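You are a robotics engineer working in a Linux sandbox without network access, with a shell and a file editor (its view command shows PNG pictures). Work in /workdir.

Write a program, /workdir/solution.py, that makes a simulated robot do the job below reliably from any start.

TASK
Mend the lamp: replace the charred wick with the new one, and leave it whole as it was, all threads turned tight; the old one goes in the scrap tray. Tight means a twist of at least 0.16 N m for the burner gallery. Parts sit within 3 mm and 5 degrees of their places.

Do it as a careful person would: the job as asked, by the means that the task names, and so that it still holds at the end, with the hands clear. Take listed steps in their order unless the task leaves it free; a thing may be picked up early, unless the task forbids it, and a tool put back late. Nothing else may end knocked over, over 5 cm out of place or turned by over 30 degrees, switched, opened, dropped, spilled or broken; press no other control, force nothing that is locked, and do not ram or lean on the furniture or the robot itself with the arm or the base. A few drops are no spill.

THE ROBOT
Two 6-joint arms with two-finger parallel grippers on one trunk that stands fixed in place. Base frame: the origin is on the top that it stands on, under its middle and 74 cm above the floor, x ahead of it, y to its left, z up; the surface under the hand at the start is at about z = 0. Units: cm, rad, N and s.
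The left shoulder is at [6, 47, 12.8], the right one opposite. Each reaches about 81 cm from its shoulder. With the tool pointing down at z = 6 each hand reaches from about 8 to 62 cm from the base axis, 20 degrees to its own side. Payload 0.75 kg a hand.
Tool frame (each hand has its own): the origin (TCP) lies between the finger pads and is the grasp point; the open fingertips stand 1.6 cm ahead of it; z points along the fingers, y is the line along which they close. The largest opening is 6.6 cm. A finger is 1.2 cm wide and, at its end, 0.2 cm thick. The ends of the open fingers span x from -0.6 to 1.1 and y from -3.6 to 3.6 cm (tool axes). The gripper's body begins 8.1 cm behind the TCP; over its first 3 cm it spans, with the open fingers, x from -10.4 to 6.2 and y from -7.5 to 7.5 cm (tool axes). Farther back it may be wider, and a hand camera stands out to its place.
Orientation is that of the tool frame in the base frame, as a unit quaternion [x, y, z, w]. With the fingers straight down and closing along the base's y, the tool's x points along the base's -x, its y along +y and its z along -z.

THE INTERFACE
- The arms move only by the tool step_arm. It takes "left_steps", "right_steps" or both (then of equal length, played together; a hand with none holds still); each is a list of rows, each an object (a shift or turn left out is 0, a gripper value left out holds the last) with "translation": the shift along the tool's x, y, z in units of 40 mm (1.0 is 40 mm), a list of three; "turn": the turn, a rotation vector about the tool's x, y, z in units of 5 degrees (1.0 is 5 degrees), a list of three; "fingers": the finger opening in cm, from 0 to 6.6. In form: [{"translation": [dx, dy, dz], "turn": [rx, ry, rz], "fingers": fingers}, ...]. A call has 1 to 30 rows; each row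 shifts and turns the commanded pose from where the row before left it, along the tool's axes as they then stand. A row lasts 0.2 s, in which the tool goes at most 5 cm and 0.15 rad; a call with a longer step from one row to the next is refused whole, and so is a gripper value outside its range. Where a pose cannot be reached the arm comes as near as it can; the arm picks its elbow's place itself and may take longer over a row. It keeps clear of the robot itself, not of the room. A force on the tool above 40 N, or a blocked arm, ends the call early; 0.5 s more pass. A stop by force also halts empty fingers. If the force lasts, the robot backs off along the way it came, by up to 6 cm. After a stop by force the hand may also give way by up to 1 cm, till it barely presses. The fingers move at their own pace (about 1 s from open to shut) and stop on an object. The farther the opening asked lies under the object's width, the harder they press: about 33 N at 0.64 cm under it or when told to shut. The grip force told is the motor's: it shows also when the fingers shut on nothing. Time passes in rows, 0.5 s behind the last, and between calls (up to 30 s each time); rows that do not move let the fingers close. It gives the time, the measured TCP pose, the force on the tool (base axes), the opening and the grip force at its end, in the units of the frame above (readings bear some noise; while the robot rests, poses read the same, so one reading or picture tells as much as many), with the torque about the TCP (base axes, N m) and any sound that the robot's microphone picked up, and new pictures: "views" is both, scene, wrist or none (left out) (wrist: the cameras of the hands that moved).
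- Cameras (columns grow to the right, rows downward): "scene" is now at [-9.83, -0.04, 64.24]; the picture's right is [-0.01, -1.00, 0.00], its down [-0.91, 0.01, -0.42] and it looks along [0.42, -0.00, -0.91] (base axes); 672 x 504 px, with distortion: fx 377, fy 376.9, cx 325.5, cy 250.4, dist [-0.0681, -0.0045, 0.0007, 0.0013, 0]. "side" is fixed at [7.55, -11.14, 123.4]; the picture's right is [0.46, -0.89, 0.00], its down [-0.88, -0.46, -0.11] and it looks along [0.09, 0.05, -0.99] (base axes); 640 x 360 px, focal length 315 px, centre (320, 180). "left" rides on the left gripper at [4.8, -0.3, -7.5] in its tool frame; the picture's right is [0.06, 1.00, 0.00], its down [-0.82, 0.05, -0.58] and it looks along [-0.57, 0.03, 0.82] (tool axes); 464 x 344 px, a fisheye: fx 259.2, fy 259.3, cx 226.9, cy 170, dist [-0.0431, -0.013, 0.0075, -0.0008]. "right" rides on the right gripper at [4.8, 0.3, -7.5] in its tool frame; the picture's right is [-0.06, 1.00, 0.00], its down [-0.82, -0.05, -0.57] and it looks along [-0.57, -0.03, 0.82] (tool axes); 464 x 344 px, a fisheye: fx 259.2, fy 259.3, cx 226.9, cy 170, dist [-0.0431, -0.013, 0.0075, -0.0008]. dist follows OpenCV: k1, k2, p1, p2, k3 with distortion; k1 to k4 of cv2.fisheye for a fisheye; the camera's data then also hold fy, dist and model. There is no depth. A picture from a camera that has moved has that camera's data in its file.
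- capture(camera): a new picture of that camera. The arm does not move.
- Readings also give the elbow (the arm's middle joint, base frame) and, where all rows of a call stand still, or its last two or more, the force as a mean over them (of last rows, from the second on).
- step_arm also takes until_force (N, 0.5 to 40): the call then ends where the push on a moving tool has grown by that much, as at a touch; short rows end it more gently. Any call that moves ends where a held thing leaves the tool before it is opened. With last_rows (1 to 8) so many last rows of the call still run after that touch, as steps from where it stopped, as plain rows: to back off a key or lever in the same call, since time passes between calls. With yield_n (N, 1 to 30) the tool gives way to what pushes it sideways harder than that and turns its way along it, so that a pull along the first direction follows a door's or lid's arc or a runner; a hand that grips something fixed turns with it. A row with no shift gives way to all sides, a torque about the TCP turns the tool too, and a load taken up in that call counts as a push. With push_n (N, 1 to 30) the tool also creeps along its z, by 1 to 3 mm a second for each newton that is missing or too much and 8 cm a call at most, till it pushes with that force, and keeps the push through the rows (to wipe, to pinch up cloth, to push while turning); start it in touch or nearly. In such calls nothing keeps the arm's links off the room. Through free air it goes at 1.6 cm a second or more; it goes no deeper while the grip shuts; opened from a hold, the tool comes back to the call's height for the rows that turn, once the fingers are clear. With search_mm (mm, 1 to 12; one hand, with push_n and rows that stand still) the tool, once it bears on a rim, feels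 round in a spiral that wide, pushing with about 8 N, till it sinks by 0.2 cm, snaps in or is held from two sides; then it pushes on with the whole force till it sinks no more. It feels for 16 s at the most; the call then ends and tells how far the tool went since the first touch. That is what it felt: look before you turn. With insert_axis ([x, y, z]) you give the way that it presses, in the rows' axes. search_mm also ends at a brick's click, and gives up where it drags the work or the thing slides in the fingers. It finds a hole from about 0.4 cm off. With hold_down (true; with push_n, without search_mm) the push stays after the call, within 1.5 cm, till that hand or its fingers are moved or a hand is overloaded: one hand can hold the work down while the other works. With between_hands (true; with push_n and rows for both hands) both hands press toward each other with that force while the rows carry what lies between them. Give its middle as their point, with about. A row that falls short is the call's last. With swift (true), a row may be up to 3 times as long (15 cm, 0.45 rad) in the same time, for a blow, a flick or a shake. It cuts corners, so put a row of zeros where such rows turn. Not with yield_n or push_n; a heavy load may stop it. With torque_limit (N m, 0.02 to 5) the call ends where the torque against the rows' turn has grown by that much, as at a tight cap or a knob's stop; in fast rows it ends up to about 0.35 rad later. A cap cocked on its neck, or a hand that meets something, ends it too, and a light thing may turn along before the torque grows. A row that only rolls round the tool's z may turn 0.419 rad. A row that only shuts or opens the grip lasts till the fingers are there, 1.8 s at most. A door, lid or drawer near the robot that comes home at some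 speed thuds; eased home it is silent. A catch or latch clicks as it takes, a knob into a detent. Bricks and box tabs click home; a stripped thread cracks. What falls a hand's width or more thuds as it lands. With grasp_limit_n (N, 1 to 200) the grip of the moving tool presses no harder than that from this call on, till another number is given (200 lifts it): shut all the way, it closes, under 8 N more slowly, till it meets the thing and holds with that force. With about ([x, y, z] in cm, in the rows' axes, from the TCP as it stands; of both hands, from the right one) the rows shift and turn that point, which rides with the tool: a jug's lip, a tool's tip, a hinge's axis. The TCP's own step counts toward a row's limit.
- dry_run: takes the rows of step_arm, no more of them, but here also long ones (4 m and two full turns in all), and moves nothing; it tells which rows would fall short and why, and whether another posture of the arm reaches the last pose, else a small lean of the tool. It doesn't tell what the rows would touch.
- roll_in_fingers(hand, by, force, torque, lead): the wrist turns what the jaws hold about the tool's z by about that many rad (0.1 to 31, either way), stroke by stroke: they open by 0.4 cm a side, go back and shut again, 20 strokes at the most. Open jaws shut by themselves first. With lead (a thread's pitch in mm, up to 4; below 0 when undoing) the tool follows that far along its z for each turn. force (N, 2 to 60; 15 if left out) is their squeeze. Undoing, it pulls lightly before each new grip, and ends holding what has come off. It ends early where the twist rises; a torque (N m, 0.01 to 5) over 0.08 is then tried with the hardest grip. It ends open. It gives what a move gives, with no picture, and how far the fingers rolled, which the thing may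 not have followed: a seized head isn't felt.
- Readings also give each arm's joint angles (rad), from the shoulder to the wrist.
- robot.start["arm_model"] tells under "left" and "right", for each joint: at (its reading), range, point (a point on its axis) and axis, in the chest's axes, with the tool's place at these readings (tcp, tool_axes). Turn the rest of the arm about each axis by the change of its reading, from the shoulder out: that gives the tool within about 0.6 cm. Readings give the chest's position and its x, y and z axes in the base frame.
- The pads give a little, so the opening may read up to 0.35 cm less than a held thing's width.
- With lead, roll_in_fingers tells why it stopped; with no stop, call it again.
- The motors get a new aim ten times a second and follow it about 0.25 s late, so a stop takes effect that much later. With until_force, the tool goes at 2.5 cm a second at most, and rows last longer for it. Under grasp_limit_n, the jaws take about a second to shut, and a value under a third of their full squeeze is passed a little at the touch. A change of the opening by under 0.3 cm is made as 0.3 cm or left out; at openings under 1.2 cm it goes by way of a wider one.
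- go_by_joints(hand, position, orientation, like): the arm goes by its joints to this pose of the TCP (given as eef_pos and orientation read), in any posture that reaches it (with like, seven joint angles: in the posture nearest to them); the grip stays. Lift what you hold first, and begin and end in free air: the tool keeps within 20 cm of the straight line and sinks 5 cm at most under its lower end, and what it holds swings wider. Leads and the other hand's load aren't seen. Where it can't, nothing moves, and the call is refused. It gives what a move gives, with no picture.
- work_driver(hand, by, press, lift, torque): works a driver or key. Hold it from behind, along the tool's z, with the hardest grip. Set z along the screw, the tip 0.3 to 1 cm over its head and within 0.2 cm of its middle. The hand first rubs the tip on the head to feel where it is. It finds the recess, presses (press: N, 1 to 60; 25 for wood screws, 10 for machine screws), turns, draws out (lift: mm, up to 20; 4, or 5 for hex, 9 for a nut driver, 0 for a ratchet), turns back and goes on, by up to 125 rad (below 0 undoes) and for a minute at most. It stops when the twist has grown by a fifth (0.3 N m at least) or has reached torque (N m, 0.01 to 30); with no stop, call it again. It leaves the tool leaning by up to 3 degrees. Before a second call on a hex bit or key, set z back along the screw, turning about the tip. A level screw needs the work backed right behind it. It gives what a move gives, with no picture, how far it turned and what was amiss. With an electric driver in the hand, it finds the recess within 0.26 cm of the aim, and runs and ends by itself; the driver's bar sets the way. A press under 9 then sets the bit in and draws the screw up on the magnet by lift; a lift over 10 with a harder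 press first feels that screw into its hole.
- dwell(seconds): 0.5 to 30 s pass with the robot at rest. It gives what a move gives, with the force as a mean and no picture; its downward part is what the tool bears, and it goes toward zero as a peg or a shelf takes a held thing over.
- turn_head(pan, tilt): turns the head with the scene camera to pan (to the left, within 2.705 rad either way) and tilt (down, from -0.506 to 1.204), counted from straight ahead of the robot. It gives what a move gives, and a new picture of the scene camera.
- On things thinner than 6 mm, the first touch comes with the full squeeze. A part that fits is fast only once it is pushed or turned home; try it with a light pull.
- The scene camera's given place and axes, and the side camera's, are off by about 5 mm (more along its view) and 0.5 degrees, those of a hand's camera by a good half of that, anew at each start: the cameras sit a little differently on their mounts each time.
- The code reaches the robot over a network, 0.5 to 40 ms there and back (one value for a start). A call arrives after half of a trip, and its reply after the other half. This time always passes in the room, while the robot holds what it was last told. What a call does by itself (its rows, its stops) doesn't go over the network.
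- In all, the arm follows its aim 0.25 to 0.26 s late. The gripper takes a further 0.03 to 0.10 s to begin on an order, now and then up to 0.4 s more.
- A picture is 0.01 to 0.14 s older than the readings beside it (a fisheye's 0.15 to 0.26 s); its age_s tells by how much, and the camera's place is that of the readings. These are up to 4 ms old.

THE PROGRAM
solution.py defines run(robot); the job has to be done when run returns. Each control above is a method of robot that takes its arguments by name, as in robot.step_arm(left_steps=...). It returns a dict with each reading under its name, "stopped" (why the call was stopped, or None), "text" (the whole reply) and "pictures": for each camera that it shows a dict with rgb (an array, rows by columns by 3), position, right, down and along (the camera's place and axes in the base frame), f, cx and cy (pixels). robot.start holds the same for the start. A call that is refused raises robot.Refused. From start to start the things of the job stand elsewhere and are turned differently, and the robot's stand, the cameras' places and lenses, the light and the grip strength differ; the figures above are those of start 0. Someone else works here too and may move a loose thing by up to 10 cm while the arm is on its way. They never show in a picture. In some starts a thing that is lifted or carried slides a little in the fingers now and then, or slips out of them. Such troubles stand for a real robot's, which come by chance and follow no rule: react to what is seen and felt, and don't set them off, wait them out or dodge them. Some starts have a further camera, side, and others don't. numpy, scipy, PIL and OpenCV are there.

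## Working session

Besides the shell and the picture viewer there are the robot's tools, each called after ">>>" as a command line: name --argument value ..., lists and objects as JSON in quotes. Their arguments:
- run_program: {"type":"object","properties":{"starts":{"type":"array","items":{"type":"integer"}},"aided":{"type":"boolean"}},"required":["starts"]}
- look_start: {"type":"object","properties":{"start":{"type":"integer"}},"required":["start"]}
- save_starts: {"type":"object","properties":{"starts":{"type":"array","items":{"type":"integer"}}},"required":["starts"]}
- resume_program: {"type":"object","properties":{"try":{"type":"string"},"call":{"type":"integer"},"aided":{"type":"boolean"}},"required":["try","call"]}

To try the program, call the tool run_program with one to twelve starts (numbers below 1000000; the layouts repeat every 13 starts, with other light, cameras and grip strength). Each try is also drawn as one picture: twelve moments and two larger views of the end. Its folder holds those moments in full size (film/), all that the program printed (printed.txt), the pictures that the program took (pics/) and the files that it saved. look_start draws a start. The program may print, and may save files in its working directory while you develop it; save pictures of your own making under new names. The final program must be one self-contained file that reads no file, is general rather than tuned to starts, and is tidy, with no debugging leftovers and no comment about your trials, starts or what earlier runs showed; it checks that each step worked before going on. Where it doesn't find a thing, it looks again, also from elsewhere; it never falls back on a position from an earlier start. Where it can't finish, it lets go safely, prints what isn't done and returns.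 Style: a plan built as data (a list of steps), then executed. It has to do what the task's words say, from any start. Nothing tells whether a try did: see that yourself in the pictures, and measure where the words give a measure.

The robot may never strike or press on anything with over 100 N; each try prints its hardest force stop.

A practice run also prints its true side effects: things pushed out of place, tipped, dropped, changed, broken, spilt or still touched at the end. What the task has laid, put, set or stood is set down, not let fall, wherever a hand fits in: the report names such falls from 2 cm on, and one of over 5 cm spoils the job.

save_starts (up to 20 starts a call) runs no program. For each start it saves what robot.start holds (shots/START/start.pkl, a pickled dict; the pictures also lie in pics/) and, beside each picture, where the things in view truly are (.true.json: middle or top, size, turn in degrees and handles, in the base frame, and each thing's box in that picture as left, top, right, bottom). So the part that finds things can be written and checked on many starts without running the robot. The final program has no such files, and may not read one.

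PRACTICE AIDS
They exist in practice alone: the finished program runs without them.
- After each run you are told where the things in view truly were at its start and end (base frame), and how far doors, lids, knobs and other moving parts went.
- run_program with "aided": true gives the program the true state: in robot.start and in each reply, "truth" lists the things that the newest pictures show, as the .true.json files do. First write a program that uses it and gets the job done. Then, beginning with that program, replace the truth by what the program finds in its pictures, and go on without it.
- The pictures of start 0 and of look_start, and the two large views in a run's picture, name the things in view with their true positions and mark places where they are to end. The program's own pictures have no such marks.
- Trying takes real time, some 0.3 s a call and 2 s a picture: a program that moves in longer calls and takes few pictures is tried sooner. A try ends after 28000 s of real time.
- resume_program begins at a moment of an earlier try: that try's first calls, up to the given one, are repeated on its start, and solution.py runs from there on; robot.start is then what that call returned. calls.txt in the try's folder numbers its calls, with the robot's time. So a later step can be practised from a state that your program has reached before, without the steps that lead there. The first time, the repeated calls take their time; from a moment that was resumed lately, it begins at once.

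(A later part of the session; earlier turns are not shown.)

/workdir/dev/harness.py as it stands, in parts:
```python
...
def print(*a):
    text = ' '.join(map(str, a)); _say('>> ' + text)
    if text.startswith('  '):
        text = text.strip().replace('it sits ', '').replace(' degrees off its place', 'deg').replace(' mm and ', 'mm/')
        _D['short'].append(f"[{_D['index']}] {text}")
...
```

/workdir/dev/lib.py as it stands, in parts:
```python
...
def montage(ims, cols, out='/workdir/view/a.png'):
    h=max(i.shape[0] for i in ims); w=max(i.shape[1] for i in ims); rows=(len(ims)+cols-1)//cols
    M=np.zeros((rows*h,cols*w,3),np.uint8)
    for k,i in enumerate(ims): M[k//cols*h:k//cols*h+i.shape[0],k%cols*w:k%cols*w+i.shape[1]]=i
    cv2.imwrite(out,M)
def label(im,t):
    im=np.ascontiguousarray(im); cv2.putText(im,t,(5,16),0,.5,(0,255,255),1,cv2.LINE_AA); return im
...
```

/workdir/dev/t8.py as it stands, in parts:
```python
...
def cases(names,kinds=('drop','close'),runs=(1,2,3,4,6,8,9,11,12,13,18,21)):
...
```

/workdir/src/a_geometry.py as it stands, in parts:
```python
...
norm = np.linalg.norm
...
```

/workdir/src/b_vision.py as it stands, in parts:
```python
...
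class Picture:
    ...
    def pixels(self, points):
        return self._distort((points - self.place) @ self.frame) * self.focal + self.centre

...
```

```bash
cd /workdir; sed -n 331,900p src/f_job.py
```

```text
            return True
        arm.move(place, frame, pace=0.3, learn=False)
        return False

    def lift(self, part, pose, most=32):
        """Lift the gripped part from that pose till it is clear; tells whether it came."""
        arm = self.right
        place, frame = arm.pose()
        on_lamp = norm(flat(pose.foot - self.lamp.foot)) < 3
        if on_lamp and not self.pull(most):
            self.note(part)
            return False
        self.note(part, in_hand=pose.into(place, frame))
        rise = max(part.entry + 1.5 - pose.foot[2] + self.lamp.foot[2], 1) if on_lamp else 2.5
        for height in np.linspace(0, rise, int(rise / 2.6) + 2)[1:]:
            if place[2] + height > arm.pose()[0][2]:
                arm.move(place + height * UP, frame, pace=0.5, within=0.2)
        self.see_held(arm.look())
        return True

    def fetch(self, part):
        """Take a part, wherever it is, and lift it clear."""
        if self.held is part:
            return
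        if part in self.mounted and part not in (SHADE, CHIMNEY):
            self.steady_lamp()
        pose, frame = self.approach(part)
        self.grip(part, pose, frame)
        if not self.lift(part, pose):
            raise Trouble(f'the {part.name} does not come off')

    def set_down(self, spot):
        """Stand the held part on a spot, by touch."""
        arm, part = self.right, self.held
        self.travel(arm, *self.hand_for(spot + 3.5 * UP))
        self.see_held(arm.look())
        place, frame = self.hand_for(spot)
        arm.move(place + 1.5 * UP, frame, within=0.4)
        if not -1.2 < arm.feel_down(place, frame, -1.0, 2.0) < 2.0:
            raise Trouble(f'the {part.name} does not meet the bench where it should')
        self.note(part, loose=self.pose_of(part))
        self.let_go()

    def line_up(self, part, aside):
        """Bring the held part over the lamp's axis, both measured in the same picture."""
        arm = self.right
        self.travel(arm, *self.hand_for(self.lamp.at(part.entry + 1.8)))
        for _ in range(3):
            picture = arm.look()
            self.see_held(picture)
            if part is not SHADE:
                self.see_lamp(arm, picture)
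            place, frame = self.hand_for(self.lamp.at(part.entry + 1.5) + aside)
            off = norm(place - arm.pose()[0])
            arm.move(place, frame, pace=0.6, within=0.12)
            if off < 0.7:
                break

    def seat(self, part, aside):
        """Lower the held part onto its seat; where it catches, try again."""
        arm = self.right
        for nudge in NUDGES:
            self.line_up(part, aside + flat(nudge))
            over, seat = arm.pose(), self.seat_of(part).foot
            place, frame = self.hand_for(seat + aside + flat(nudge))
            if arm.feel_down(place, frame, -0.5, 1.5) > -0.5:
                return self.note(part)
            arm.move(*over, pace=0.5, learn=False)
        raise Trouble(f'the {part.name} catches on its way down')

    def snap_home(self):
        """Press the gripped spreader down till its catch is heard."""
        arm = self.right
        arm.heard, (place, frame) = '', arm.pose()
        for force in range(8, 38, 2):
            arm.press(arm.pose()[0] * UP + flat(place), frame, -force * UP)
            if arm.heard or arm.force[2] > 34:
                break
        if not arm.heard:
            raise Trouble('the flame spreader does not snap home')

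    def misfit(self, part):
        """How far (a vector) and by how many degrees a part on the lamp sits off its place."""
        arm, middle = self.right, part.shape.height / 2
        for view in [None] * (part is not SHADE) + LAMP_VIEWS[:1] + LAMP_VIEWS[:1:-1]:
            picture = self.view_lamp(arm, self.lamp.foot, *view) if view else arm.look()
            if picture is None:
                continue
            lamp = self.see_lamp(arm, picture)
            if part is SHADE:
                cover = [(each.shape, lamp.moved(each.home * lamp.axis)) for each in (SHADE, GALLERY)]
                self.lamp = fit_shape(picture, BASE, lamp, cover, 6, (1, 1, 0.05), 0.2).upright(13.5)
                seen = fit_shape(picture, part.shape, self.seat_of(part), [(BASE, self.lamp)], 8, (1, 1, 0.05), 3)
            else:
                seen = self.see_part(part, picture)
            if seen and seen.share > 0.55:
                return seen.at(middle) - self.seat_of(part).at(middle), degrees_between(seen.axis, UP)
        raise Trouble(f'the {part.name} is not seen on the lamp')

    def stroke(self, sense):
        """Take the gallery with the wrist rolled right back; gives a function that turns it to an angle."""
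        arm = self.right
        self.steady_lamp()
        for _ in range(2):
            before, frame = self.lamp, tool_frame(arm.chain.heading(self.lamp.foot), 0, -sense * STROKE)
            self.travel(arm, self.seat_of(GALLERY).at(GALLERY.grip + STAND_OFF), frame)
            self.see_lamp(arm, arm.look())
            if norm(self.lamp.foot - before.foot) < 1.5:
                break
        self.grip(GALLERY, self.seat_of(GALLERY), frame)
        (place, frame), unwound, height = arm.pose(), self.unwound, self.seat_of(GALLERY).foot[2]

        def turn_to(angle):
            self.unwound = unwound - sense * angle
            rise = self.seat_of(GALLERY).foot[2] - height
            arm.follow(arm.line(place + rise * UP, frame @ turn_by(np.radians(sense * angle) * UP), 1.5), learn=False)
            return sense * arm.torque[2]

        return turn_to

    # ------------------------------------------------------------ the steps

    def survey(self):
        self.scan(Picture(self.robot.start['pictures']['scene']))
        for arm in (self.left, self.right):
            arm.jaws(OPEN)
            self.stand_clear(arm)
        for picture in self.overviews():
            self.scan(picture)
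            if self.lamp and self.tray and NEW_WICK in self.loose:
                return
        raise Trouble('the lamp, the scrap tray and the new wick are not all found')

    def calibrate(self, side):
        """Look at the lamp from several sides to learn how the arm truly stands."""
        arm, views, landmark = getattr(self, side), [], self.lamp.at(18)
        for view in LAMP_VIEWS:
            picture = self.view_lamp(arm, landmark, *view)
            if picture is None:
                continue
            if not views:
                arm.find_mount(picture)
                picture = arm.placed(picture)
            guesses = [Pose(flat(landmark) + rise * UP, UP) for rise in (0, -1.5, 1.5)]
            seen = sight(picture, WHOLE_LAMP, guesses, 4 if views else 7, (), 1.0, 6)
            if seen.share > 0.6:
                views.append((arm.q, Pose(seen.at(18), seen.axis).into(*arm.pose())))
                found = arm.calibrate(views, landmark)
        if len(views) < 3:
            raise Trouble(f'the {side} camera does not see the lamp')
        if arm is self.right:
            self.lamp = Pose(flat(found), UP)
        self.stand_clear(arm)

    def steady_lamp(self):
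        """Press the open left fingers on the lamp's foot, astride its stem, unless they still press there."""
        arm = self.left
        if self.steadied and norm(self.steadied[0] - self.lamp.foot) < 0.8 and self.steadied[1] is arm.order:
            return
        self.free_lamp()
        for _ in range(2):
            place, frame = self.way_to_foot()
            self.travel(arm, place, frame)
            foot = self.see_lamp(arm, arm.look()).upright(4).foot
            if norm(foot - self.lamp.foot) < 2.5:
                break
            self.lamp = Pose(flat(foot), UP)
        place = foot + HOLD_HEIGHT * UP - HOLD_SHORT * flat(frame[:, 2]) / norm(frame[:2, 2]) - frame @ FINGERTIP
        self.steadied = (self.lamp.foot, None)
        arm.move(place + 0.5 * UP - 2.5 * frame[:, 2], frame, within=0.15)
        arm.move(place + 0.7 * UP, frame, pace=0.5, within=0.12)
        if abs(arm.feel_down(place, frame, -0.6, 0.8)) > 0.6:
            raise Trouble("the left fingers do not meet the lamp's foot")
        for share in (0.5, 0.8, 1.0):
            arm.press(arm.pose()[0] * UP + flat(place), frame, -share * HOLD_FORCE * UP)
        if arm.force[2] < 0.6 * HOLD_FORCE:
            raise Trouble("the left fingers do not press on the lamp's foot")
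        self.steadied = (self.lamp.foot, arm.order)

    def free_lamp(self):
        arm = self.left
        if self.steadied:
            self.steadied = None
            arm.relax()
            place, frame = arm.pose()
            arm.move(place + 0.5 * UP - 2.5 * frame[:, 2], frame, pace=0.5, learn=False)
            arm.move(place - 7 * frame[:, 2], frame)

    def leave_lamp(self):
        self.free_lamp()
        self.stand_clear(self.left)

    def put_aside(self, part):
        self.fetch(part)
        self.scan(next(self.overviews()))
        self.set_down(self.free_spot())
        if not self.locate(part, self.right.look()):
            raise Trouble(f'the {part.name} does not stand where it was put')

    def unscrew(self, part):
        """Turn the gallery off its thread, and lift it."""
        while part in self.mounted:
            if self.unwound > 360 * (THREAD_TURNS + 4):
                raise Trouble('the gallery does not come off its thread')
            turn_to = self.stroke(-1)
            for angle in [10, 20] + list(range(30, 2 * STROKE + 1, 30)):
                if turn_to(angle) > 1.2:
                    raise Trouble('the gallery resists')
            pose = Pose(self.right.pose()[0] - part.grip * UP, UP)
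            if self.unwound < 360 * THREAD_TURNS + 60 or not self.lift(part, pose, 12):
                self.let_go()

    def scrap(self, part):
        """Stand a part in the middle of the scrap tray, unless it is seen in it."""
        for _ in range(3):
            picture = None if self.held else self.view_tray()
            seen = part in self.loose and self.locate(part, picture)
            if seen and norm(flat(seen.foot) - self.tray[0]) < 2.5:
                return
            self.fetch(part)
            self.scan(next(self.overviews()))
            self.set_down(self.tray[0] + TRAY_FLOOR * UP)
        raise Trouble(f'the {part.name} is not seen in the scrap tray')

    def put_on(self, part):
        """Seat a part on the lamp and measure how it sits; if badly, seat it anew."""
        aside = np.zeros(3)
        for _ in range(3):
            self.fetch(part)
            if part is GALLERY:
                self.unwound = 360 * THREAD_TURNS
            if part is SPREADER:
                self.steady_lamp()
            self.seat(part, aside)
            if part is SPREADER:
                self.snap_home()
            self.let_go()
            off, tilt = self.misfit(part)
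            print(f'  it sits {10 * norm(off):.1f} mm and {tilt:.1f} degrees off its place')
            if norm(off) < part.slack and tilt < 3:
                return
            aside -= np.clip(flat(off), -0.25, 0.25)
        if norm(off) > 0.3 or tilt > 5:
            raise Trouble(f'the {part.name} does not sit in its place')

    def tighten(self, part):
        """Screw the gallery down till the twist has grown by TIGHT over what it takes to run."""
        running, twist = [], 0.0
        while twist < TIGHT:
            if self.unwound < -360 * 3:
                raise Trouble('the gallery does not get tight')
            turn_to, angle = self.stroke(1), 0
            while angle < 2 * STROKE and twist < TIGHT:
                angle += 10 if twist < 0.1 and angle > 8 else 2
                running.append(turn_to(angle))
                twist = running[-1] - np.clip(np.median(running), 0.1, 0.2)
            self.let_go()
        early, self.unwound = self.unwound > 360, 0.0
        off, tilt = self.misfit(part)
        print(f'  the twist is {twist:.2f} N m; it sits {10 * norm(off):.1f} mm and {tilt:.1f} degrees off its place')
        if early or norm(off) > 0.3 or tilt > 5:
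            raise Trouble('the gallery has stuck before its seat')

    def finish(self):
        self.stand_clear(self.right)

    # ------------------------------------------------------------ troubles

    def recover(self):
        """After a trouble: get the right hand free, with or without its part, and look the bench over."""
        arm, part = self.right, self.held
        arm.relax()
        if part and arm.opening < part.width - 0.8:
            self.note(part, loose=Pose(flat(self.pose_of(part).foot), UP))
        if not (self.held and self.lift(part, self.pose_of(part))) and arm.opening < OPEN - 0.2:
            self.let_go()
        if self.steadied:
            self.steadied = (self.lamp.foot, None)
        self.scan(next(self.overviews()))

    def put_held_down(self):
        if self.held:
            self.set_down(self.free_spot())


PLAN = [
    ('find the things', Job.survey),
    ('gauge the right arm', Job.calibrate, 'right'),
    ('gauge the left arm', Job.calibrate, 'left'),
    ('take the shade off', Job.put_aside, SHADE),
    ('take the chimney off', Job.put_aside, CHIMNEY),
    ("hold the lamp's foot", Job.steady_lamp),
    ('pull the flame spreader out', Job.put_aside, SPREADER),
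    ('unscrew the burner gallery', Job.unscrew, GALLERY),
    ('put the burner gallery aside', Job.put_aside, GALLERY),
    ('put the charred wick in the scrap tray', Job.scrap, OLD_WICK),
    ('fit the new wick', Job.put_on, NEW_WICK),
    ('put the burner gallery on', Job.put_on, GALLERY),
    ('screw the burner gallery tight', Job.tighten, GALLERY),
    ('press the flame spreader in', Job.put_on, SPREADER),
    ("let go of the lamp's foot", Job.leave_lamp),
    ('put the chimney on', Job.put_on, CHIMNEY),
    ('put the shade on', Job.put_on, SHADE),
    ('see that the charred wick is still in the tray', Job.scrap, OLD_WICK),
    ('stand clear', Job.finish),
]
GIVING_UP = [
    ('put down what is in the hand', Job.put_held_down),
    ("let go of the lamp's foot", Job.leave_lamp),
    ('stand clear', Job.finish),
]
ATTEMPTS = 4


def tried(job, action, *arguments):
    try:
        action(job, *arguments)
        return True
    except (Trouble, job.robot.Refused) as trouble:
        print(f'  {trouble}')
        return False


def carry_out(job, title, action, *arguments):
    """Do one step, with fresh attempts where it fails; tells whether it is done."""
    print(title)
    for _ in range(ATTEMPTS):
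        if tried(job, action, *arguments):
            return True
        tried(job, Job.recover)
    return False


def run(robot):
    job = Job(robot)
    for index, step in enumerate(PLAN):
        if not carry_out(job, *step):
            for last_step in GIVING_UP:
                carry_out(job, *last_step)
            print('NOT DONE:', '; '.join(title for title, *_ in PLAN[index:]))
            return
    print('The lamp is mended.')
```

```bash
cd /workdir; cat dev/mk.sh; ls dev; cat dev/harness*.py 2>/dev/null; cat dev/mock.py; cat dev/t8.py; cat dev/x2.py; cat /tmp/mt.py
```

```text
#!/bin/bash
# usage: [EXTRA=file] mk.sh [final | RESUME-path|- [LAST [VERBOSE]]]
cd /workdir
if [ "$1" = final ]; then cat src/*.py > solution.py; exit; fi
R=None; [ -n "$1" ] && [ "$1" != - ] && R="'/workdir/runs/$1'"
{ cat src/*.py; echo; echo "RESUME, LAST, VERBOSE = $R, ${2:-None}, ${3:-0}"; cat dev/harness.py; [ -n "$EXTRA" ] && cat $EXTRA; } > solution.py
python -c "import ast;ast.parse(open('solution.py').read())"
M0.pkl
b1.py
b2.py
ba.py
ba2.py
ba3.py
ba4.py
base.py
bench.py
build.sh
crop.py
devrun.py
e1.py
e10.py
e11.py
e12.py
e13.py
e14.py
e15.py
e16.py
e17.py
e18.py
e19.py
e2.py
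e20.py
e21.py
e22.py
e23.py
e24.py
e25.py
e3.py
e4.py
e5.py
e6.py
e7.py
e8.py
e9.py
ev.py
fing.pkl
fingfit.py
fit.py
h1.py
hand.py
harness.py
k1.py
k2.py
k3.py
k4.py
k5.py
lampmove.py
lib.py
look1.py
look2.py
look3.py
look4.py
look5.py
look6.py
mask0.npy
mix.py
mk.sh
mock.py
mont.py
mv.py
obs0.pkl
s1.py
s2.py
s3.py
s4.py
sh1.py
show.py
sol.py
t.py
t2.py
t3.py
t4.py
t5.py
t6.py
t7.py
t8.py
u14.py
u21.py
x1.py
x2.py


# ======================= dev harness (not part of the final program) =======================
import pickle, sys, types, io, traceback, builtins, time as _time
np.set_printoptions(precision=2, suppress=True, linewidth=220)
_m = types.ModuleType('prog'); sys.modules['prog'] = _m
for _k, _c in list(globals().items()):
    if isinstance(_c, type) and _c.__module__ == __name__:
        _c.__module__ = 'prog'; setattr(_m, _k, _c)
_PARTS = {p.name: p for p in (SHADE, CHIMNEY, SPREADER, GALLERY, OLD_WICK, NEW_WICK)}
_TN = {'shade': 'lamp shade', 'chimney': 'lamp chimney'}
_D = dict(pics=[], moves=[], step='', truth={}, quiet=0, text=[], index=0, short=[], wide=[])
def _say(text): _D['text'].append(text)
def print(*a):
    text = ' '.join(map(str, a)); _say('>> ' + text)
    if text.startswith('  '):
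        text = text.strip().replace('it sits ', '').replace(' degrees off its place', 'deg').replace(' mm and ', 'mm/')
        _D['short'].append(f"[{_D['index']}] {text}")
class _Robot:
    def __init__(self, robot, n): self._r, self.n, self.start, self.Refused = robot, n, robot.start, robot.Refused
    def __getattr__(self, k):
        if k.startswith('_'): raise AttributeError(k)
        def call(**kw):
            self.n += 1
            r = getattr(self._r, k)(**kw); _D['r'] = r
            if r.get('pictures'): _D['truth'] = {t['name']: t for t in r.get('truth') or []}
            if r.get('stopped') or r.get('heard'): _say(f"     [{self.n}] t={r.get('t')} {k} stopped={r.get('stopped')} heard={r.get('heard')}")
            if STOP_AT_DROP and 'left the tool' in str(r.get('stopped')) and not _D.get('dropped'):
                _D['dropped'] = r; raise _Dropped()
            return r
        return call
class _Dropped(BaseException): pass
STOP_AT_DROP = True
def _after_drop(job):
    r = _D['dropped']; job.right.read(r); job.left.read(r); part = job.held; _D['step'] = 'drop'
    b = io.BytesIO(); _P(b).dump(job); pickle.dump((job.robot.n, _D['index'], b.getvalue()), open('state_drop.pkl', 'wb'))
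    where = job.pose_of(part).foot if part else job.right.pose()[0]
    print(f"  DROP {part and part.name} at call {job.robot.n} foot {where} lamp {job.lamp.foot}")
    job.right.look(); job.held = None; job.right.jaws(OPEN)
    job.leave_lamp(); job.view_from_above(flat(where), 24)
    t = part and _D['truth'].get(_TN.get(part.name, part.name)); print('  lies', t and (t['centre'], t['tilt']))
    if t: job.view_from_above(flat(t['centre']), t['centre'][2] + 16)
    job.stand_clear(job.right); list(job.overviews())
def _name(shape):
    return 'lamp' if shape in (BASE, WHOLE_LAMP) else 'holder' if shape is HOLDER else next((p.name for p in _PARTS.values() if p.shape is shape), '?')
def _report(kind, picture, shape, pose, s):
    n = _name(shape); t = _D['truth'].get('lamp base' if n == 'lamp' else _TN.get(n, n)); h = 7 if n == 'lamp' else shape.height/2
    tr = f" | err {s.at(h)-t['centre']} true tilt {t['tilt']}" if t and 'centre' in t else ''
    _say(f"     {kind} #{len(_D['pics'])-1} {n}: at {s.at(h)} moved {s.at(h)-pose.at(h)} tilt {np.degrees(s.axis[:2])} n={s.count} share={s.share:.2f}{tr}")
    if _D['pics'] and picture.rgb is _D['pics'][-1]['pic'].rgb: _D['pics'][-1]['fits'].append((n, shape is WHOLE_LAMP, s, picture.place, picture.frame))
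_sight, _fit = sight, fit_shape
def sight(picture, shape, guesses, *a, **k):
    _D['quiet'] += 1; s = _sight(picture, shape, guesses, *a, **k); _D['quiet'] -= 1
    _report(f'sight{a[0]}', picture, shape, guesses[0], s); return s
def fit_shape(picture, shape, pose, *a, **k):
    s = _fit(picture, shape, pose, *a, **k)
    if not _D['quiet']: _report('fit', picture, shape, pose, s)
    return s
_pattern = find_pattern
def find_pattern(*a):
    r = _pattern(*a); t = _D['truth'].get('scrap tray') if a[1] is TRAY_PATTERN else None
    _say(f"     pattern {'tray' if a[1] is TRAY_PATTERN else 'leaflet'} {float(r[0]):.2f} {r[1]} {r[2]}" + (f" | err {(r[1]-t['centre'])[:2]} yaw {t.get('yaw')}" if t else '')); return r
def _wrap(cls, name, after):
    f = getattr(cls, name)
    def g(self, *a, **k):
        r = f(self, *a, **k); after(self, r, *a, **k); return r
    setattr(cls, name, g)
def _keep(pic, side, tool=None, mount=None):
    job = _D['job']
    _D['pics'].append(dict(pic=copy.copy(pic), side=side, step=_D['step'], truth=_D['truth'], fits=[], tool=tool, mount=mount, call=job.robot.n,
                           held=job.held and job.held.name, mounted=[p.name for p in job.mounted]))
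_wrap(Arm, 'look', lambda s, pic: _keep(pic, s.side, s.pose(), s.mount))
_overviews = Job.overviews
def _overviews_logged(self):
    for pic in _overviews(self):
        _keep(pic, 'wide'); yield pic
Job.overviews = _overviews_logged
_wrap(Arm, 'move', lambda s, r, place, *a, **k: VERBOSE and _say(f"     [{s.robot.n}] {s.side} move {place} err {(s.pose()[0]-place)*10} mm F {s.force}"))
_wrap(Arm, 'jaws', lambda s, r, *a: _say(f"     [{s.robot.n}] {s.side} jaws {a} -> {s.opening} F {s.force}"))
_wrap(Arm, 'feel_down', lambda s, r, goal, frame, *a: _say(f"     [{s.robot.n}] {s.side} feel {a} past {r:.2f} off {(s.pose()[0]-goal+r*UP)*10} mm F {s.force} w {s.opening}"))
_wrap(Arm, 'press', lambda s, r, place, frame, force: _say(f"     [{s.robot.n}] {s.side} press {force[2]:.1f} at {s.pose()[0]} off {(s.pose()[0]-place)*10} mm turn {np.degrees(turn_of(s.pose()[1] @ frame.T))} F {s.force} w {s.opening}"))
_wrap(Arm, 'calibrate', lambda s, r, *a: _say(f"     calib {np.degrees(s.errors)} {r}"))
_wrap(Arm, 'find_mount', lambda s, r, *a: _say(f"     mount {s.mount[0]}"))
_wrap(Job, 'free_spot', lambda s, r: _say(f"     spot {r}"))
_wrap(Job, 'travel', lambda s, r, arm, place, frame: _say(f"     [{s.robot.n}] {arm.side} travel {place} z {frame[:, 2]} q {np.degrees(arm.q).round()} err {arm.pose()[0]-place}"))
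_follow = Arm.follow
def _follow_logged(self, path, learn=True):
    q0, fr = self.q, self.friction.copy(); _follow(self, path, learn)
    _D['moves'].append(dict(side=self.side, step=_D['step'], q0=q0, aim=path[-1], n=len(path), q=self.q, order=self.order, fr=fr, F=self.force, T=self.torque, learn=learn, call=self.robot.n, held=bool(_D['job'].held), t=_D['r']['t'], w=self.opening))
Arm.follow = _follow_logged
class _P(pickle.Pickler):
    def persistent_id(self, o): return o.name if isinstance(o, Part) else 'robot' if isinstance(o, _Robot) else None
def run(robot):
    first = 0
    if RESUME:
        n, first, blob = pickle.load(open(RESUME, 'rb')); robot = _Robot(robot, n)
        u = pickle.Unpickler(io.BytesIO(blob)); u.persistent_load = lambda k: robot if k == 'robot' else _PARTS[k]; job = u.load()
    else:
        robot = _Robot(robot, 0); _D['truth'] = {t['name']: t for t in robot.start.get('truth') or []}; job = Job(robot)
    _D['job'] = job; end = 'ALL DONE'
    try:
        if 'extra' in globals(): return extra(job)
        for index, step in list(enumerate(PLAN))[first:LAST]:
            _D['step'], _D['index'] = step[0], index; b = io.BytesIO(); _P(b).dump(job); pickle.dump((robot.n, index, b.getvalue()), open(f'state_{index}.pkl', 'wb'))
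            _say(f"== {index} at call {robot.n} t={_D.get('r', {}).get('t')} cpu={_time.process_time():.0f}")
            if not carry_out(job, *step):
                end = f'NOT DONE from {index}'; _D['index'] = 'G'
                for last_step in GIVING_UP: carry_out(job, *last_step)
                break
    except _Dropped:
        end = 'DROPPED'
        try: _after_drop(job)
        except Exception: end += traceback.format_exc()
    except Exception:
        end = traceback.format_exc(); _say(end)
    finally:
        builtins.print(' | '.join(_D['short'])); builtins.print(end, robot.n, 'calls', _D.get('r', {}).get('t'), 's, cpu', round(_time.process_time()))
        open('detail.txt', 'w').write('\n'.join(_D['text']) + '\n')
        for p in _D['pics']: p['pic'].hidden = np.packbits(p['pic'].hidden)
        pickle.dump((_D['pics'], _D['moves']), open('log.pkl', 'wb'))
"""kinematic dry run of the plan on saved starts"""
from lib import *
import os, time, traceback
P=load_src(); UP=P.UP; norm=np.linalg.norm
def shot(s):
    st=pickle.load(open(f'/workdir/shots/{s}/start.pkl','rb'))
    return st,{t['name']:t for f in glob.glob(f'/workdir/shots/{s}/pics/*.true.json') for t in json.load(open(f))['things']}
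class Robot:
    class Refused(Exception): pass
    def __init__(self,st): self.start=st
_scan=P.Job.scan
def scanned(s,job,st,tr,fresh=False):
    f=f'/workdir/shots/{s}/scan2.pkl'
    if fresh or not os.path.exists(f):
        _scan(job,P.Picture(st['pictures']['scene']))
        w=job.loose.get(P.NEW_WICK)
        pickle.dump((job.lamp and job.lamp.foot,job.bench,job.leaflet,job.tray,job.holder and job.holder.foot,w and w.foot),open(f,'wb'))
    lamp,job.bench,job.leaflet,job.tray,h,w=pickle.load(open(f,'rb'))
    job.lamp=None if lamp is None else P.Pose(lamp,UP); job.holder=None if h is None else P.Pose(h,UP)
    if w is not None: job.loose[P.NEW_WICK]=P.Pose(w,UP)
S=dict(rows=0,log=[])
def follow(self,path,learn=True):
    S['rows']+=len(path)+4.5; self.q=self.order=path[-1].copy(); self.force=np.array([0,0,20.]); self.torque=np.array([0,0,.15+(S['job'].unwound<0)*.4])
def jaws(self,o,squeeze=200):
    self.opening=o if o else (S['part'].width if self.side=='right' else 0); S['rows']+=12
def feel(self,goal,frame,touch,beyond):
    self.follow(self.line(goal,frame,.2)); return 0.
def press(self,place,frame,force): self.heard='x'
P.Arm.follow=follow; P.Arm.jaws=jaws; P.Arm.look=lambda s:'pic'; P.Arm.feel_down=feel; P.Arm.press=press
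P.Job.see_lamp=lambda s,a,p:s.lamp
P.Job.see_part=lambda s,part,*a,**k:P.Sighting(*list(vars(s.pose_of(part)).values())[:2],100,1.)
P.fit_shape=lambda pic,sh,pose,*a,f=P.fit_shape,**k:P.Sighting(pose.foot,pose.axis,100,1.) if pic=='pic' else f(pic,sh,pose,*a,**k)
P.Job.scan=lambda s,p:None; P.Job.overviews=lambda s:iter(['pic'])
_ft=P.Job.find_tray; P.Job.find_tray=lambda s,p:True if p=='pic' else _ft(s,p)
P.print=lambda *a:None
_grip=P.Job.grip
def grip(s,part,*a): S['part']=part; _grip(s,part,*a)
P.Job.grip=grip
_route=P.plan_route
def route(arm,goal,room,load):
    t=time.time(); S['last']=(arm,goal,room,load); r=_route(arm,goal,room,load)
    path=np.array(P.eased_path(arm.q,r,1.0)); g=room.clearance(*arm.chain.balls(path,arm.opening,load))
    S['log'].append(f"{arm.side[0]}{len(r)}:{g.min():.1f}"+(f"/{time.time()-t:.0f}s" if time.time()-t>2 else '')); return r
P.plan_route=route
_spot=P.Job.free_spot
def spot(s):
    r=_spot(s); S['log'].append(f'spot({r[0]:.0f},{r[1]:.0f})'); return r
P.Job.free_spot=spot
_way=P.Job.way_to
def way(s,part,pose):
    f=_way(s,part,pose); S['log'].append(f"way(l{np.degrees(np.arccos(-f[2,2])):.0f},s{(np.degrees(np.arctan2(-f[0,1],f[1,1]))-s.right.chain.heading(pose.foot)):.0f})"); return f
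P.Job.way_to=way
def play(s,verbose=True,fresh=False,change=None):
    st,tr=shot(s); job=P.Job(Robot(st)); scanned(s,job,st,tr,fresh); S['job']=job; S['rows']=0
    e=lambda a,n:None if a is None else (a[:2]-np.array(tr[n]['centre'][:2])).round(1) if n in tr else a[:2]
    w=job.loose.get(P.NEW_WICK)
    print('START',s,'lamp',job.lamp and job.lamp.foot[:2],e(job.lamp and job.lamp.foot,'lamp base'),'wick',e(w and w.foot,'new wick'),'tray',e(job.tray and job.tray[0],'scrap tray'),'holder',e(job.holder and job.holder.foot,'wooden holder'),'leaflet',job.leaflet)
    if w is None: job.loose[P.NEW_WICK]=P.Pose(P.flat(tr['new wick']['centre']),UP)
    if job.tray is None: job.tray=[P.flat(tr['scrap tray']['centre']),tr['scrap tray']['yaw']]
    for index,(title,action,*args) in enumerate(P.PLAN):
        S['log']=[]
        if change: change(job,index)
        try:
            if action is P.Job.survey:
                for a in (job.left,job.right): job.stand_clear(a)
            elif action is P.Job.calibrate:
                a=getattr(job,args[0]); n=sum(job.view_lamp(a,job.lamp.at(18),*v) is not None for v in P.LAMP_VIEWS)
                S['log'].append(f'views={n}'); job.stand_clear(a)
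            else: action(job,*args)
        except P.Trouble as t:
            print('  FAIL',title,t,' '.join(S['log'])); return False
        if verbose: print('  ',title[:28].ljust(28),' '.join(S['log']))
    print('   ok',int(S['rows']*.2),'s'); return True
if __name__=='__main__':
    for s in sys.argv[2:]: play(int(s),'v' in sys.argv[1],'f' in sys.argv[1])
"""region search on the drop data"""
from lib import *
import time, io, os
P=load_src(); UP=P.UP; norm=np.linalg.norm; TN={'chimney':'lamp chimney','shade':'lamp shade'}
parts={p.name:p for p in (P.SHADE,P.CHIMNEY,P.SPREADER,P.GALLERY,P.OLD_WICK,P.NEW_WICK)}
def unp(blob):
    u=pickle.Unpickler(io.BytesIO(blob)); u.persistent_load=lambda k: None if k=='robot' else parts[k]; return u.load()
def cases(names,kinds=('drop','close'),runs=(1,2,3,4,6,8,9,11,12,13,18,21)):
    for s in runs:
        pics,_=log(P,f'46/{s}')
        for n,part in parts.items():
            if not any(x in n for x in names): continue
            mine=[p for p in pics if p['step'].endswith(n)]; t=[p['truth'][TN.get(n,n)] for p in mine if TN.get(n,n) in p['truth']]
            for kind in kinds:
                ps=[p for p in mine if p['step'].startswith(kind) and 'job' in p]
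                for k in range(0,len(ps),3):
                    if t and t[-1]['centre'][2]>0: yield s,kind,k,part,ps[k:k+3],t[-1]
RESTS={'shade':(0,),'chimney':(0,96),'flame spreader':(0,59,90,180),'burner gallery':(0,90,180),'charred wick':(0,97,180),'new wick':(0,97,180)}
if __name__=='__main__':
  ims=[]
  for s,kind,k,part,ps,t in cases(sys.argv[1].split(','),sys.argv[2].split(',')):
    if len(ps)<3: continue
    t0=time.time(); views=[]; big=part.shape.height>8; lamp=big and kind=='drop' and k==0; c=np.array(t['centre'])
    for p in ps:
        job=unp(p['job']); room=job.room(job.right,[part]+['lamp']*int(lamp)); pic=room.screening(p['pic'],job.bench)
        views.append((pic,P.traces(pic,'glass' if part is P.CHIMNEY else 'green' if part is P.SHADE else 'solid')))
    if lamp:
        pl=np.vstack([P.disc_points(job.lamp.at(h),9,1.5) for h in (10,12,14)]); ori=P.combinations(range(0,131,20),range(0,360,20)); spread=(.8,.8,.8,8,10)
    else:
        pl=P.disc_points(P.flat(job.loose[part].foot),18,1.5 if big else 1); ori=np.array([(a,y) for a in RESTS[part.name] for y in (range(0,360,20 if big else 60) if a%180 else [0])]); spread=(.8,.8,.1,0,10)
    i,j=P.combinations(range(len(pl)),range(len(ori))).T
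    score,pose=P.best_rest(views,part.shape,np.c_[pl[i],ori[j]],spread); e=pose.at(part.shape.height/2)-c
    print(s,kind,k,part.name,'lamp' if lamp else '',f"score {score:.2f} err {e} tilt {pose.tilt():.0f} true {t['tilt']} z {c[2]} away {norm((c-job.loose[part].foot)[:2]):.0f} {time.time()-t0:.0f}s",flush=True)
    if len(sys.argv)>3 and str(s) in sys.argv[3].split(','):
      for pic,im in views:
        im=np.dstack([(im*100+128)*~pic.hidden]*3).astype(np.uint8)
        F=P.frame_along(pose.axis)
        for px in pic.pixels(pose.foot+part.shape.skin(144)[0]@F.T): cv2.circle(im,tuple(px.round().astype(int)),1,(0,0,255),-1)
        ims.append(label(im[::-1,::-1].copy(),f'{s} {kind} {k} {part.name}'))
  if ims: montage(ims,3)
STOP_AT_DROP = False
def extra(job):
    arm = job.right; seed = int(abs(job.robot.start['right_eef_pos'][0]) * 1000 + abs(job.robot.start['left_eef_pos'][1]) * 77); rng = np.random.default_rng(seed)
    def drop(part, goal):
        _D['step'] = 'drop ' + part.name
        q = arm.chain.posture(*goal)[0]; path = eased_path(arm.q, plan_route(arm, q, job.room(arm), balls_of(part.shape, job.in_hand)), 2.5)
        d = rng.uniform(5, 14) + 8 * (part is NEW_WICK); far = norm(arm.chain.pose(np.array(path))[0] - arm.pose()[0], axis=1)
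        arm.follow(path[:max(1, int(np.argmax(far > min(d, far.max() * .9))))]); foot = job.pose_of(part).foot
        arm.send([{'fingers': 6.6, 'translation': [0, 0, 0]}]); arm.jaws(OPEN); job.note(part, loose=Pose(flat(foot), UP)); job.robot.dwell(seconds=2)
        job.leave_lamp(); name = _TN.get(part.name, part.name); t = None
        def keep():
            b = io.BytesIO(); _P(b).dump(job); _D['pics'][-1]['job'] = b.getvalue()
        for centre in [job.lamp.at(12 if part is CHIMNEY else 16)] * int(part.shape.height > 8) + [flat(foot)]:
            for swing in (0, -75, 75):
                job.view_from_above(centre, 17 if centre[2] > 5 else 22, swing); keep(); t = _D['truth'].get(name) or t
            if t and t['centre'][2] > 8: break
        if not t:
            job.stand_clear(arm)
            for _ in job.overviews(): t = _D['truth'].get(name) or t
        print('  ', part.name, 'let go at', foot, 'lamp', job.lamp.foot[:2], 'lies', t and (t['centre'], t['tilt']))
        if not t or t["centre"][2] > 8 or t["centre"][2] < 0: return not t or t["centre"][2] < 0
        c = np.array(t['centre']); job.note(part, loose=Pose(flat(c), UP)); _D['step'] = 'close ' + part.name
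        try:
            for swing in (0, -75, 75): job.view_from_above(flat(c), 18 if part.shape.height > 8 else 11, swing); keep()
            n = 0
            for swing in rng.permutation(np.arange(0, 360, 40)) if part.shape.height < 8 else ():
                frame = tool_frame(arm.chain.heading(c) + swing, 45 * (-1) ** n); place = c - 6.5 * frame[:, 2]
                if n < 2 and job.ease(arm, place, frame, job.room(arm, [part])) > 1.5: job.travel(arm, place, frame); arm.look(); keep(); n += 1
        except Trouble as e: print('  ', e)
        if part is CHIMNEY: job.loose[part] = Pose(flat(c), UP); CHIMNEY.shape.circles[:, 0] *= 2.3; job.fat = 1
        return True
    job.survey(); job.calibrate('right'); job.calibrate('left'); mode = seed % 6
    if mode == 0:
        job.fetch(SHADE); return drop(SHADE, job.hand_for(job.free_spot() + 3.5 * UP))
    job.put_aside(SHADE)
    if mode in (1, 2, 3):
        job.fetch(CHIMNEY)
        if not drop(CHIMNEY, job.hand_for(job.free_spot() + 3.5 * UP)): return
    else: job.put_aside(CHIMNEY)
    job.fetch(NEW_WICK)
    if not drop(NEW_WICK, job.hand_for(job.lamp.at(19))): return
    job.fetch(SPREADER)
    if not drop(SPREADER, job.hand_for(job.free_spot() + 3.5 * UP)): return
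    job.unscrew(GALLERY)
    if not drop(GALLERY, job.hand_for(job.free_spot() + 3.5 * UP)): return
    job.fetch(OLD_WICK); drop(OLD_WICK, job.hand_for(job.tray[0] + 4 * UP))
import sys; sys.path.insert(0,'/workdir/dev')
from mock import *
import io,pickle
class _P(pickle.Pickler):
    def dump(s,o): pass
P._P=_P; P.io=io; P._TN={}; P._D=dict(pics=[{}],truth={p.name:dict(centre=[30,-20,2.],tilt=90) for p in (P.SHADE,P.CHIMNEY,P.SPREADER,P.GALLERY,P.OLD_WICK,P.NEW_WICK)})
exec(open('/workdir/dev/x2.py').read(),P.__dict__); P.print=print
P.Arm.send=lambda *a,**k:None; Robot.dwell=lambda *a,**k:None
P.Job.calibrate=lambda s,side:s.stand_clear(getattr(s,side)); P.Job.survey=lambda s:None
for s in (2,4):
    st,tr=shot(s); job=P.Job(Robot(st)); scanned(s,job,st,tr); S['job']=job
    try: P.extra(job)
    except P.Trouble as t: print('trouble',t)
```

```bash
cd /workdir; cat dev/lib.py dev/show.py; ls; ls runs 2>/dev/null | tail -50; df -h /workdir | tail -1
```

```text
"""offline helpers: load src modules into one namespace, convert old logs"""
import sys, glob, pickle, json, types, numpy as np, cv2
np.set_printoptions(precision=2, suppress=True, linewidth=200)
def load_src(*names):
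    m = types.ModuleType('prog'); sys.modules['prog'] = m
    for f in sorted(glob.glob('/workdir/src/*.py')):
        if not names or f.split('/')[-1][0] in names: exec(compile(open(f).read(), f, 'exec'), m.__dict__)
    return m
def montage(ims, cols, out='/workdir/view/a.png'):
    h=max(i.shape[0] for i in ims); w=max(i.shape[1] for i in ims); rows=(len(ims)+cols-1)//cols
    M=np.zeros((rows*h,cols*w,3),np.uint8)
    for k,i in enumerate(ims): M[k//cols*h:k//cols*h+i.shape[0],k%cols*w:k%cols*w+i.shape[1]]=i
    cv2.imwrite(out,M)
def label(im,t):
    im=np.ascontiguousarray(im); cv2.putText(im,t,(5,16),0,.5,(0,255,255),1,cv2.LINE_AA); return im
def draw(P, pic, items, S=1.0, crop=None, text=''):
    """items: (shape,pose[,others]); crop: half size in px round the first item"""
    im = cv2.resize(pic.rgb[..., ::-1], None, fx=S, fy=S, interpolation=cv2.INTER_CUBIC); c=None
    for it in items:
        e = P.outline(pic, *it); e = e.only(pic.shows(e.pixels))
        if not len(e.points): continue
        if c is None: c=(e.pixels.min(0)+e.pixels.max(0))/2
        tg, g = P.seek_edges(pic.blurred(.6), e, 2); good=(g>0)&(np.linalg.norm(tg-e.pixels,axis=1)<1)
        for p, k in zip(e.pixels, good):
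            cv2.circle(im, tuple(np.round(((p+.5)*S-.5)*16).astype(int)), 14, (255, 0, 255) if k else (0, 0, 255), -1, cv2.LINE_AA, 4)
    if crop and c is not None:
        x0,y0=np.clip(c-crop,0,pic.size-2*crop); im=im[int(y0*S):int((y0+2*crop)*S),int(x0*S):int((x0+2*crop)*S)]
    return label(im[::-1, ::-1].copy() if pic.fisheye else im, text)
def old(P, run):
    sys.path.insert(0,'/workdir/dev'); import sol
    out=[]
    for tag,c in pickle.load(open(glob.glob(f'/workdir/runs/{run:03d}_*')[0]+'/log.pkl','rb')):
        p=P.Picture(dict(rgb=c.rgb,position=c.p,right=c.R[:,0],down=c.R[:,1],along=c.R[:,2],f=c.f[0],fy=c.f[1],cx=c.c[0],cy=c.c[1],model=c.model,dist=c.k))
        if getattr(c,'mask',None) is not None: p.hidden=c.mask
        p.truth={t['name']:t for t in (getattr(c,'truth',None) or [])}; p.tag=tag; p.mount=getattr(c,'mount',None); p.width=getattr(c,'width',None); p.id=f'{run}/{len(out)}'
        out.append(p)
    return out
def bundle(P, profs, views, sig, reaches=(6,4,3,2,2)):
    """views: [pic,pose,others]"""
    key=sorted({(p[0],p[1]) for pr in profs for p in pr}); V0=np.array(key,float); V=V0.copy()
    S=np.array([sig(*k) if k[0]>0 else (1e-4,1e-4) for k in key],float)
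    cur=lambda d: [[(round(float(V[key.index(p[:2])][0]),d),round(float(V[key.index(p[:2])][1]),d))+tuple(p[2:]) for p in pr] for pr in profs]
    segs=[(key.index(a[:2]),key.index(b[:2])) for pr in profs for a,b in zip(pr,pr[1:])]
    for reach in reaches:
        sh=P.Shape(*cur(4)); n=len(V)*2
        H=np.diag(1/S.ravel()**2); b=((V0-V)/S**2).ravel(); shares=[]
        for v in views:
            pic=v[0]; pose=P.fit_shape(pic,sh,v[1],v[2],reach,**(v[3] if len(v)>3 else {})); shares.append(pose.share)
            if len(v)<5: v[1]=pose
            if pose.count<8: continue
            e=P.outline(pic,sh,pose,v[2]); e=e.only(pic.shows(e.pixels)); tg,g=P.seek_edges(pic.blurred(.6),e,reach)
            X=e.points; G=np.stack([((pic.pixels(X+1e-3*a)-e.pixels)*e.normals).sum(1)*1e3 for a in np.eye(3)],1)
            F=P.frame_along(pose.axis); Y=X-pose.foot; Jp=np.c_[G,np.cross(Y,G)@F[:,:2]]; Gl=G@F; L=Y@F
            r=np.linalg.norm(L[:,:2],axis=1); gr=(Gl[:,:2]*L[:,:2]).sum(1)/r; rz=np.c_[r,L[:,2]]
            A=V[[s[0] for s in segs]]; B=V[[s[1] for s in segs]]
            u=np.clip(((rz[:,None]-A)*(B-A)).sum(-1)/np.maximum(((B-A)**2).sum(-1),1e-9),0,1); d=np.linalg.norm(A+u[...,None]*(B-A)-rz[:,None],axis=-1); k=d.argmin(1)
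            Js=np.zeros((len(X),n))
            for i,kk in enumerate(k):
                for j,a in zip(segs[kk],(1-u[i,kk],u[i,kk])): Js[i,2*j]+=a*gr[i]; Js[i,2*j+1]+=a*Gl[i,2]
            res=((tg-e.pixels)*e.normals).sum(1); w=np.minimum(g/8,1)/(1+(res/max(.7,reach/2))**2)
            pr=np.r_[[1/(v[3].get('shift',3) if len(v)>3 else 3)**2]*3,[1/np.radians(v[3].get('tilt',5) if len(v)>3 else 5)**2]*2]
            Ap=(Jp.T*w)@Jp+np.diag(pr); Bp=(Jp.T*w)@Js; K=np.linalg.solve(Ap,Bp)
            H+=(Js.T*w)@Js-Bp.T@K; b+=(Js.T*w)@res-K.T@((Jp.T*w)@res)
        V=V+np.linalg.solve(H,b).reshape(-1,2)
        print(reach,'share',np.round(np.mean(shares),3),end='; ')
    sd=np.sqrt(np.diag(np.linalg.inv(H))).reshape(-1,2); print()
    for pr in profs: print('  '.join(f"({V[key.index(p[:2])][0]:.2f}±{sd[key.index(p[:2])][0]:.2f},{V[key.index(p[:2])][1]:.2f}±{sd[key.index(p[:2])][1]:.2f})" for p in pr))
    print(cur(2)); return cur(3)
def rdir(run):
    r,_,s=str(run).partition('/'); return glob.glob(f'/workdir/runs/{int(r):03d}_start{s or "*"}')[0]
def log(P, run):
    d=rdir(run); pics,moves=pickle.load(open(d+'/log.pkl','rb'))
    for p in pics:
        h,w=p['pic'].rgb.shape[:2]; p['pic'].hidden=np.unpackbits(p['pic'].hidden)[:h*w].reshape(h,w)>0
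    return pics,moves
def shape_of(P,n,whole=False):
    return P.WHOLE_LAMP if whole else P.BASE if n=='lamp' else P.HOLDER if n=='holder' else {p.name:p.shape for p in (P.SHADE,P.CHIMNEY,P.SPREADER,P.GALLERY,P.OLD_WICK,P.NEW_WICK)}[n]
def chain_of(P,run,side):
    s=int(rdir(run).split('start')[-1]); return P.Chain(pickle.load(open(f'/workdir/shots/{s if s<33 else 0}/start.pkl','rb')),side)
def plot(series, cols=3, size=330, out='/workdir/view/a.png'):
    """series: list of (title, [(x,y),...])"""
    ims=[]; cs=[(255,255,255),(0,200,255),(255,120,0),(0,255,0),(255,0,255),(0,0,255),(255,255,0)]
    for t,sets in series:
        im=np.zeros((size,size,3),np.uint8); X=np.concatenate([s[0] for s in sets]); Y=np.concatenate([s[1] for s in sets])
        x0,x1,y0,y1=X.min(),X.max()+1e-9,Y.min(),Y.max()+1e-9
        f=lambda x,y:(int(20+(x-x0)/(x1-x0)*(size-40)),int(size-20-(y-y0)/(y1-y0)*(size-50)))
        cv2.line(im,f(0,y0),f(0,y1),(90,90,90)); cv2.line(im,f(x0,0),f(x1,0),(90,90,90))
        for k,(x,y) in enumerate(sets):
            for a,b in zip(x,y): cv2.circle(im,f(a,b),2,cs[k%7],-1)
        cv2.putText(im,f"{t} x {x0:.3g}..{x1:.3g} y {y0:.3g}..{y1:.3g}",(3,14),0,.42,(0,255,255),1,cv2.LINE_AA); ims.append(im)
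    montage(ims,cols,out)
from lib import *
P=load_src(); run=sys.argv[1]; pics,_=log(P,run); ims=[]
ids=[int(a) for a in sys.argv[2:]]; S=1.5 if len(ids)<=4 else 1.0
for i in ids:
    p=pics[i]; pic=p['pic']; last={}
    for n,whole,s,place,frame in p['fits']: last[n]=(shape_of(P,n,whole),s); pic=pic.seen_from(place,frame)
    items=[(sh,s,[o for m,o in last.items() if m!=n]) for n,(sh,s) in last.items()]
    ims.append(draw(P,pic,items,S,None,f"{i} {p['step'][:26]}"))
montage(ims,2 if len(ids)<=4 else 3)
dev
pics
runs
shots
solution.py
src
start0
view
036_start8
036_start9
037_start1
037_start7
038_start7
039_start7
040_start1
040_start3
040_start6
040_start8
041_start11
041_start6
042_start11
043_start11
044_start20
044_start21
044_start22
044_start23
044_start24
044_start25
044_start26
044_start27
044_start28
044_start29
044_start30
044_start31
045_start1
045_start10
045_start11
045_start12
045_start13
045_start2
045_start21
045_start3
045_start4
045_start5
045_start8
045_start9
046_start1
046_start11
046_start12
046_start13
046_start18
046_start2
046_start21
046_start3
046_start4
046_start6
046_start8
046_start9
/dev/vda        252G  4.6G   77G   6% /
```

```bash
cd /workdir/dev; timeout 560 python t8.py wick,spreader,gallery drop,close 2>&1 | tail -70
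```

```text
1 drop 0 flame spreader  score 0.39 err [-0.25 -0.11  0.04] tilt 180 true 180 z 1.7 away 11 2s
1 close 0 flame spreader  score 0.51 err [-0.52 -0.52 -0.11] tilt 180 true 180 z 1.7 away 0 2s
1 drop 0 charred wick  score 0.96 err [-0.44 -0.33 -0.58] tilt 0 true 97 z 1.7 away 7 2s
1 close 0 charred wick  score 1.03 err [-0.22 -0.25 -0.58] tilt 0 true 97 z 1.7 away 0 2s
1 drop 0 new wick  score 0.59 err [-0.13  0.09 -0.46] tilt 0 true 0 z 1.8 away 1 1s
1 close 0 new wick  score 0.61 err [-0.74  0.1  -0.24] tilt 0 true 0 z 1.8 away 0 2s
2 drop 0 flame spreader  score 0.22 err [-17.01  24.75  -0.67] tilt 0 true 90 z 1.8 away 31 2s
2 close 0 flame spreader  score 0.72 err [ 0.16 -1.27 -0.74] tilt 180 true 90 z 1.8 away 0 2s
2 drop 0 new wick  score 0.50 err [-0.66 -1.32 -0.18] tilt 0 true 97 z 1.7 away 9 1s
2 close 0 new wick  score 0.54 err [-0.77 -1.17 -0.1 ] tilt 0 true 97 z 1.7 away 0 2s
3 drop 0 flame spreader  score 0.66 err [ 1.7  -0.55 -0.26] tilt 180 true 59 z 1.3 away 11 2s
3 close 0 flame spreader  score 0.78 err [ 1.45 -0.37 -0.14] tilt 180 true 59 z 1.3 away 0 2s
3 drop 0 burner gallery  score 0.18 err [-12.5    1.32 -11.02] tilt 180 true 65 z 12.7 away 2 1s
3 drop 0 new wick  score 0.60 err [ 0.74 -0.57 -0.22] tilt 0 true 97 z 1.7 away 4 1s
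3 close 0 new wick  score 0.58 err [ 0.64 -0.25 -0.15] tilt 97 true 97 z 1.7 away 0 2s
8 drop 0 flame spreader  score 0.60 err [-1.39  0.27 -0.21] tilt 180 true 90 z 1.8 away 10 2s
8 close 0 flame spreader  score 0.83 err [-0.4  -1.04 -0.3 ] tilt 180 true 90 z 1.8 away 0 2s
8 drop 0 new wick  score 0.48 err [ 0.17 -0.38 -0.43] tilt 0 true 0 z 1.8 away 1 2s
8 close 0 new wick  score 0.61 err [-0.27 -0.4  -0.06] tilt 0 true 0 z 1.8 away 0 2s
9 drop 0 flame spreader  score 0.37 err [-0.2  -0.15 -0.48] tilt 180 true 180 z 1.7 away 7 2s
9 close 0 flame spreader  score 0.22 err [-12.96  -0.61  -0.07] tilt 90 true 180 z 1.7 away 0 2s
9 drop 0 burner gallery  score 0.11 err [  1.74   0.67 -10.39] tilt 180 true 74 z 12.0 away 2 1s
9 drop 0 new wick  score 0.57 err [-0.26 -0.07 -0.22] tilt 0 true 0 z 1.8 away 1 1s
9 close 0 new wick  score 0.65 err [ 0.1   0.07 -0.51] tilt 0 true 0 z 1.8 away 0 1s
11 drop 0 flame spreader  score 0.40 err [ 0.7   1.36 -0.19] tilt 180 true 59 z 1.3 away 19 2s
11 close 0 flame spreader  score 0.43 err [ 1.05 -0.5  -0.27] tilt 180 true 59 z 1.3 away 0 2s
11 drop 0 burner gallery  score 0.75 err [ 0.19  0.42 -0.36] tilt 0 true 0 z 2.0 away 3 1s
11 close 0 burner gallery  score 0.75 err [ 0.09  0.62 -0.3 ] tilt 0 true 0 z 2.0 away 0 1s
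11 drop 0 charred wick  score 0.98 err [ 0.55  0.22 -0.34] tilt 0 true 97 z 1.7 away 9 1s
11 close 0 charred wick  score 0.96 err [ 0.45  0.   -0.38] tilt 0 true 97 z 1.7 away 0 1s
11 drop 0 new wick  score 0.49 err [ 0.09  0.28 -0.19] tilt 0 true 0 z 1.8 away 0 1s
11 close 0 new wick  score 0.59 err [ 0.37  0.22 -0.22] tilt 0 true 0 z 1.8 away 0 1s
18 drop 0 flame spreader  score 0.60 err [-2.42  1.07 -0.72] tilt 180 true 180 z 1.7 away 12 2s
18 close 0 flame spreader  score 0.40 err [-1.51  0.95 -0.53] tilt 180 true 180 z 1.7 away 0 2s
18 drop 0 burner gallery  score 0.18 err [  7.01  -3.44 -13.23] tilt 180 true 12 z 14.7 away 1 1s
18 drop 0 new wick  score 0.54 err [-0.61  1.07 -0.34] tilt 97 true 0 z 1.8 away 1 2s
18 close 0 new wick  score 0.65 err [-0.07 -0.03 -0.32] tilt 97 true 0 z 1.8 away 0 1s
21 drop 0 flame spreader  score 0.61 err [-4.48  2.16 -0.4 ] tilt 180 true 59 z 1.3 away 1 2s
21 close 0 flame spreader  score 0.55 err [-4.44  2.53 -0.26] tilt 180 true 59 z 1.3 away 0 2s
21 drop 0 burner gallery  score 0.17 err [ -9.26  -3.06 -11.76] tilt 90 true 28 z 14.3 away 1 1s
21 drop 0 new wick  score 0.48 err [ 1.06 -0.17 -0.46] tilt 0 true 0 z 1.8 away 1 1s
21 close 0 new wick  score 0.63 err [ 0.61 -0.32 -0.07] tilt 0 true 0 z 1.8 away 0 1s
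```

```bash
cd /workdir/dev; cat > t9.py <<'EOF'
from t8 import *
ims=[]
for s,kind,k,part,ps,t in cases(sys.argv[1].split(','),('close',)):
    c=np.array(t['centre'])
    for p in ps:
        pic=p['pic']; px=pic.pixels(c); h=int(4.2*259/norm(c-pic.place))
        M=np.float32([[100/h,0,100-px[0]*100/h],[0,100/h,100-px[1]*100/h]])
        ims.append(label(cv2.warpAffine(pic.rgb[...,::-1],M,(200,200),flags=cv2.INTER_CUBIC)[::-1,::-1].copy(),f"{s}/{k} t{t['tilt']} d{norm(c-pic.place):.0f}"))
montage(ims,8); print(len(ims))
EOF
python t9.py spreader
```

```text
31
```

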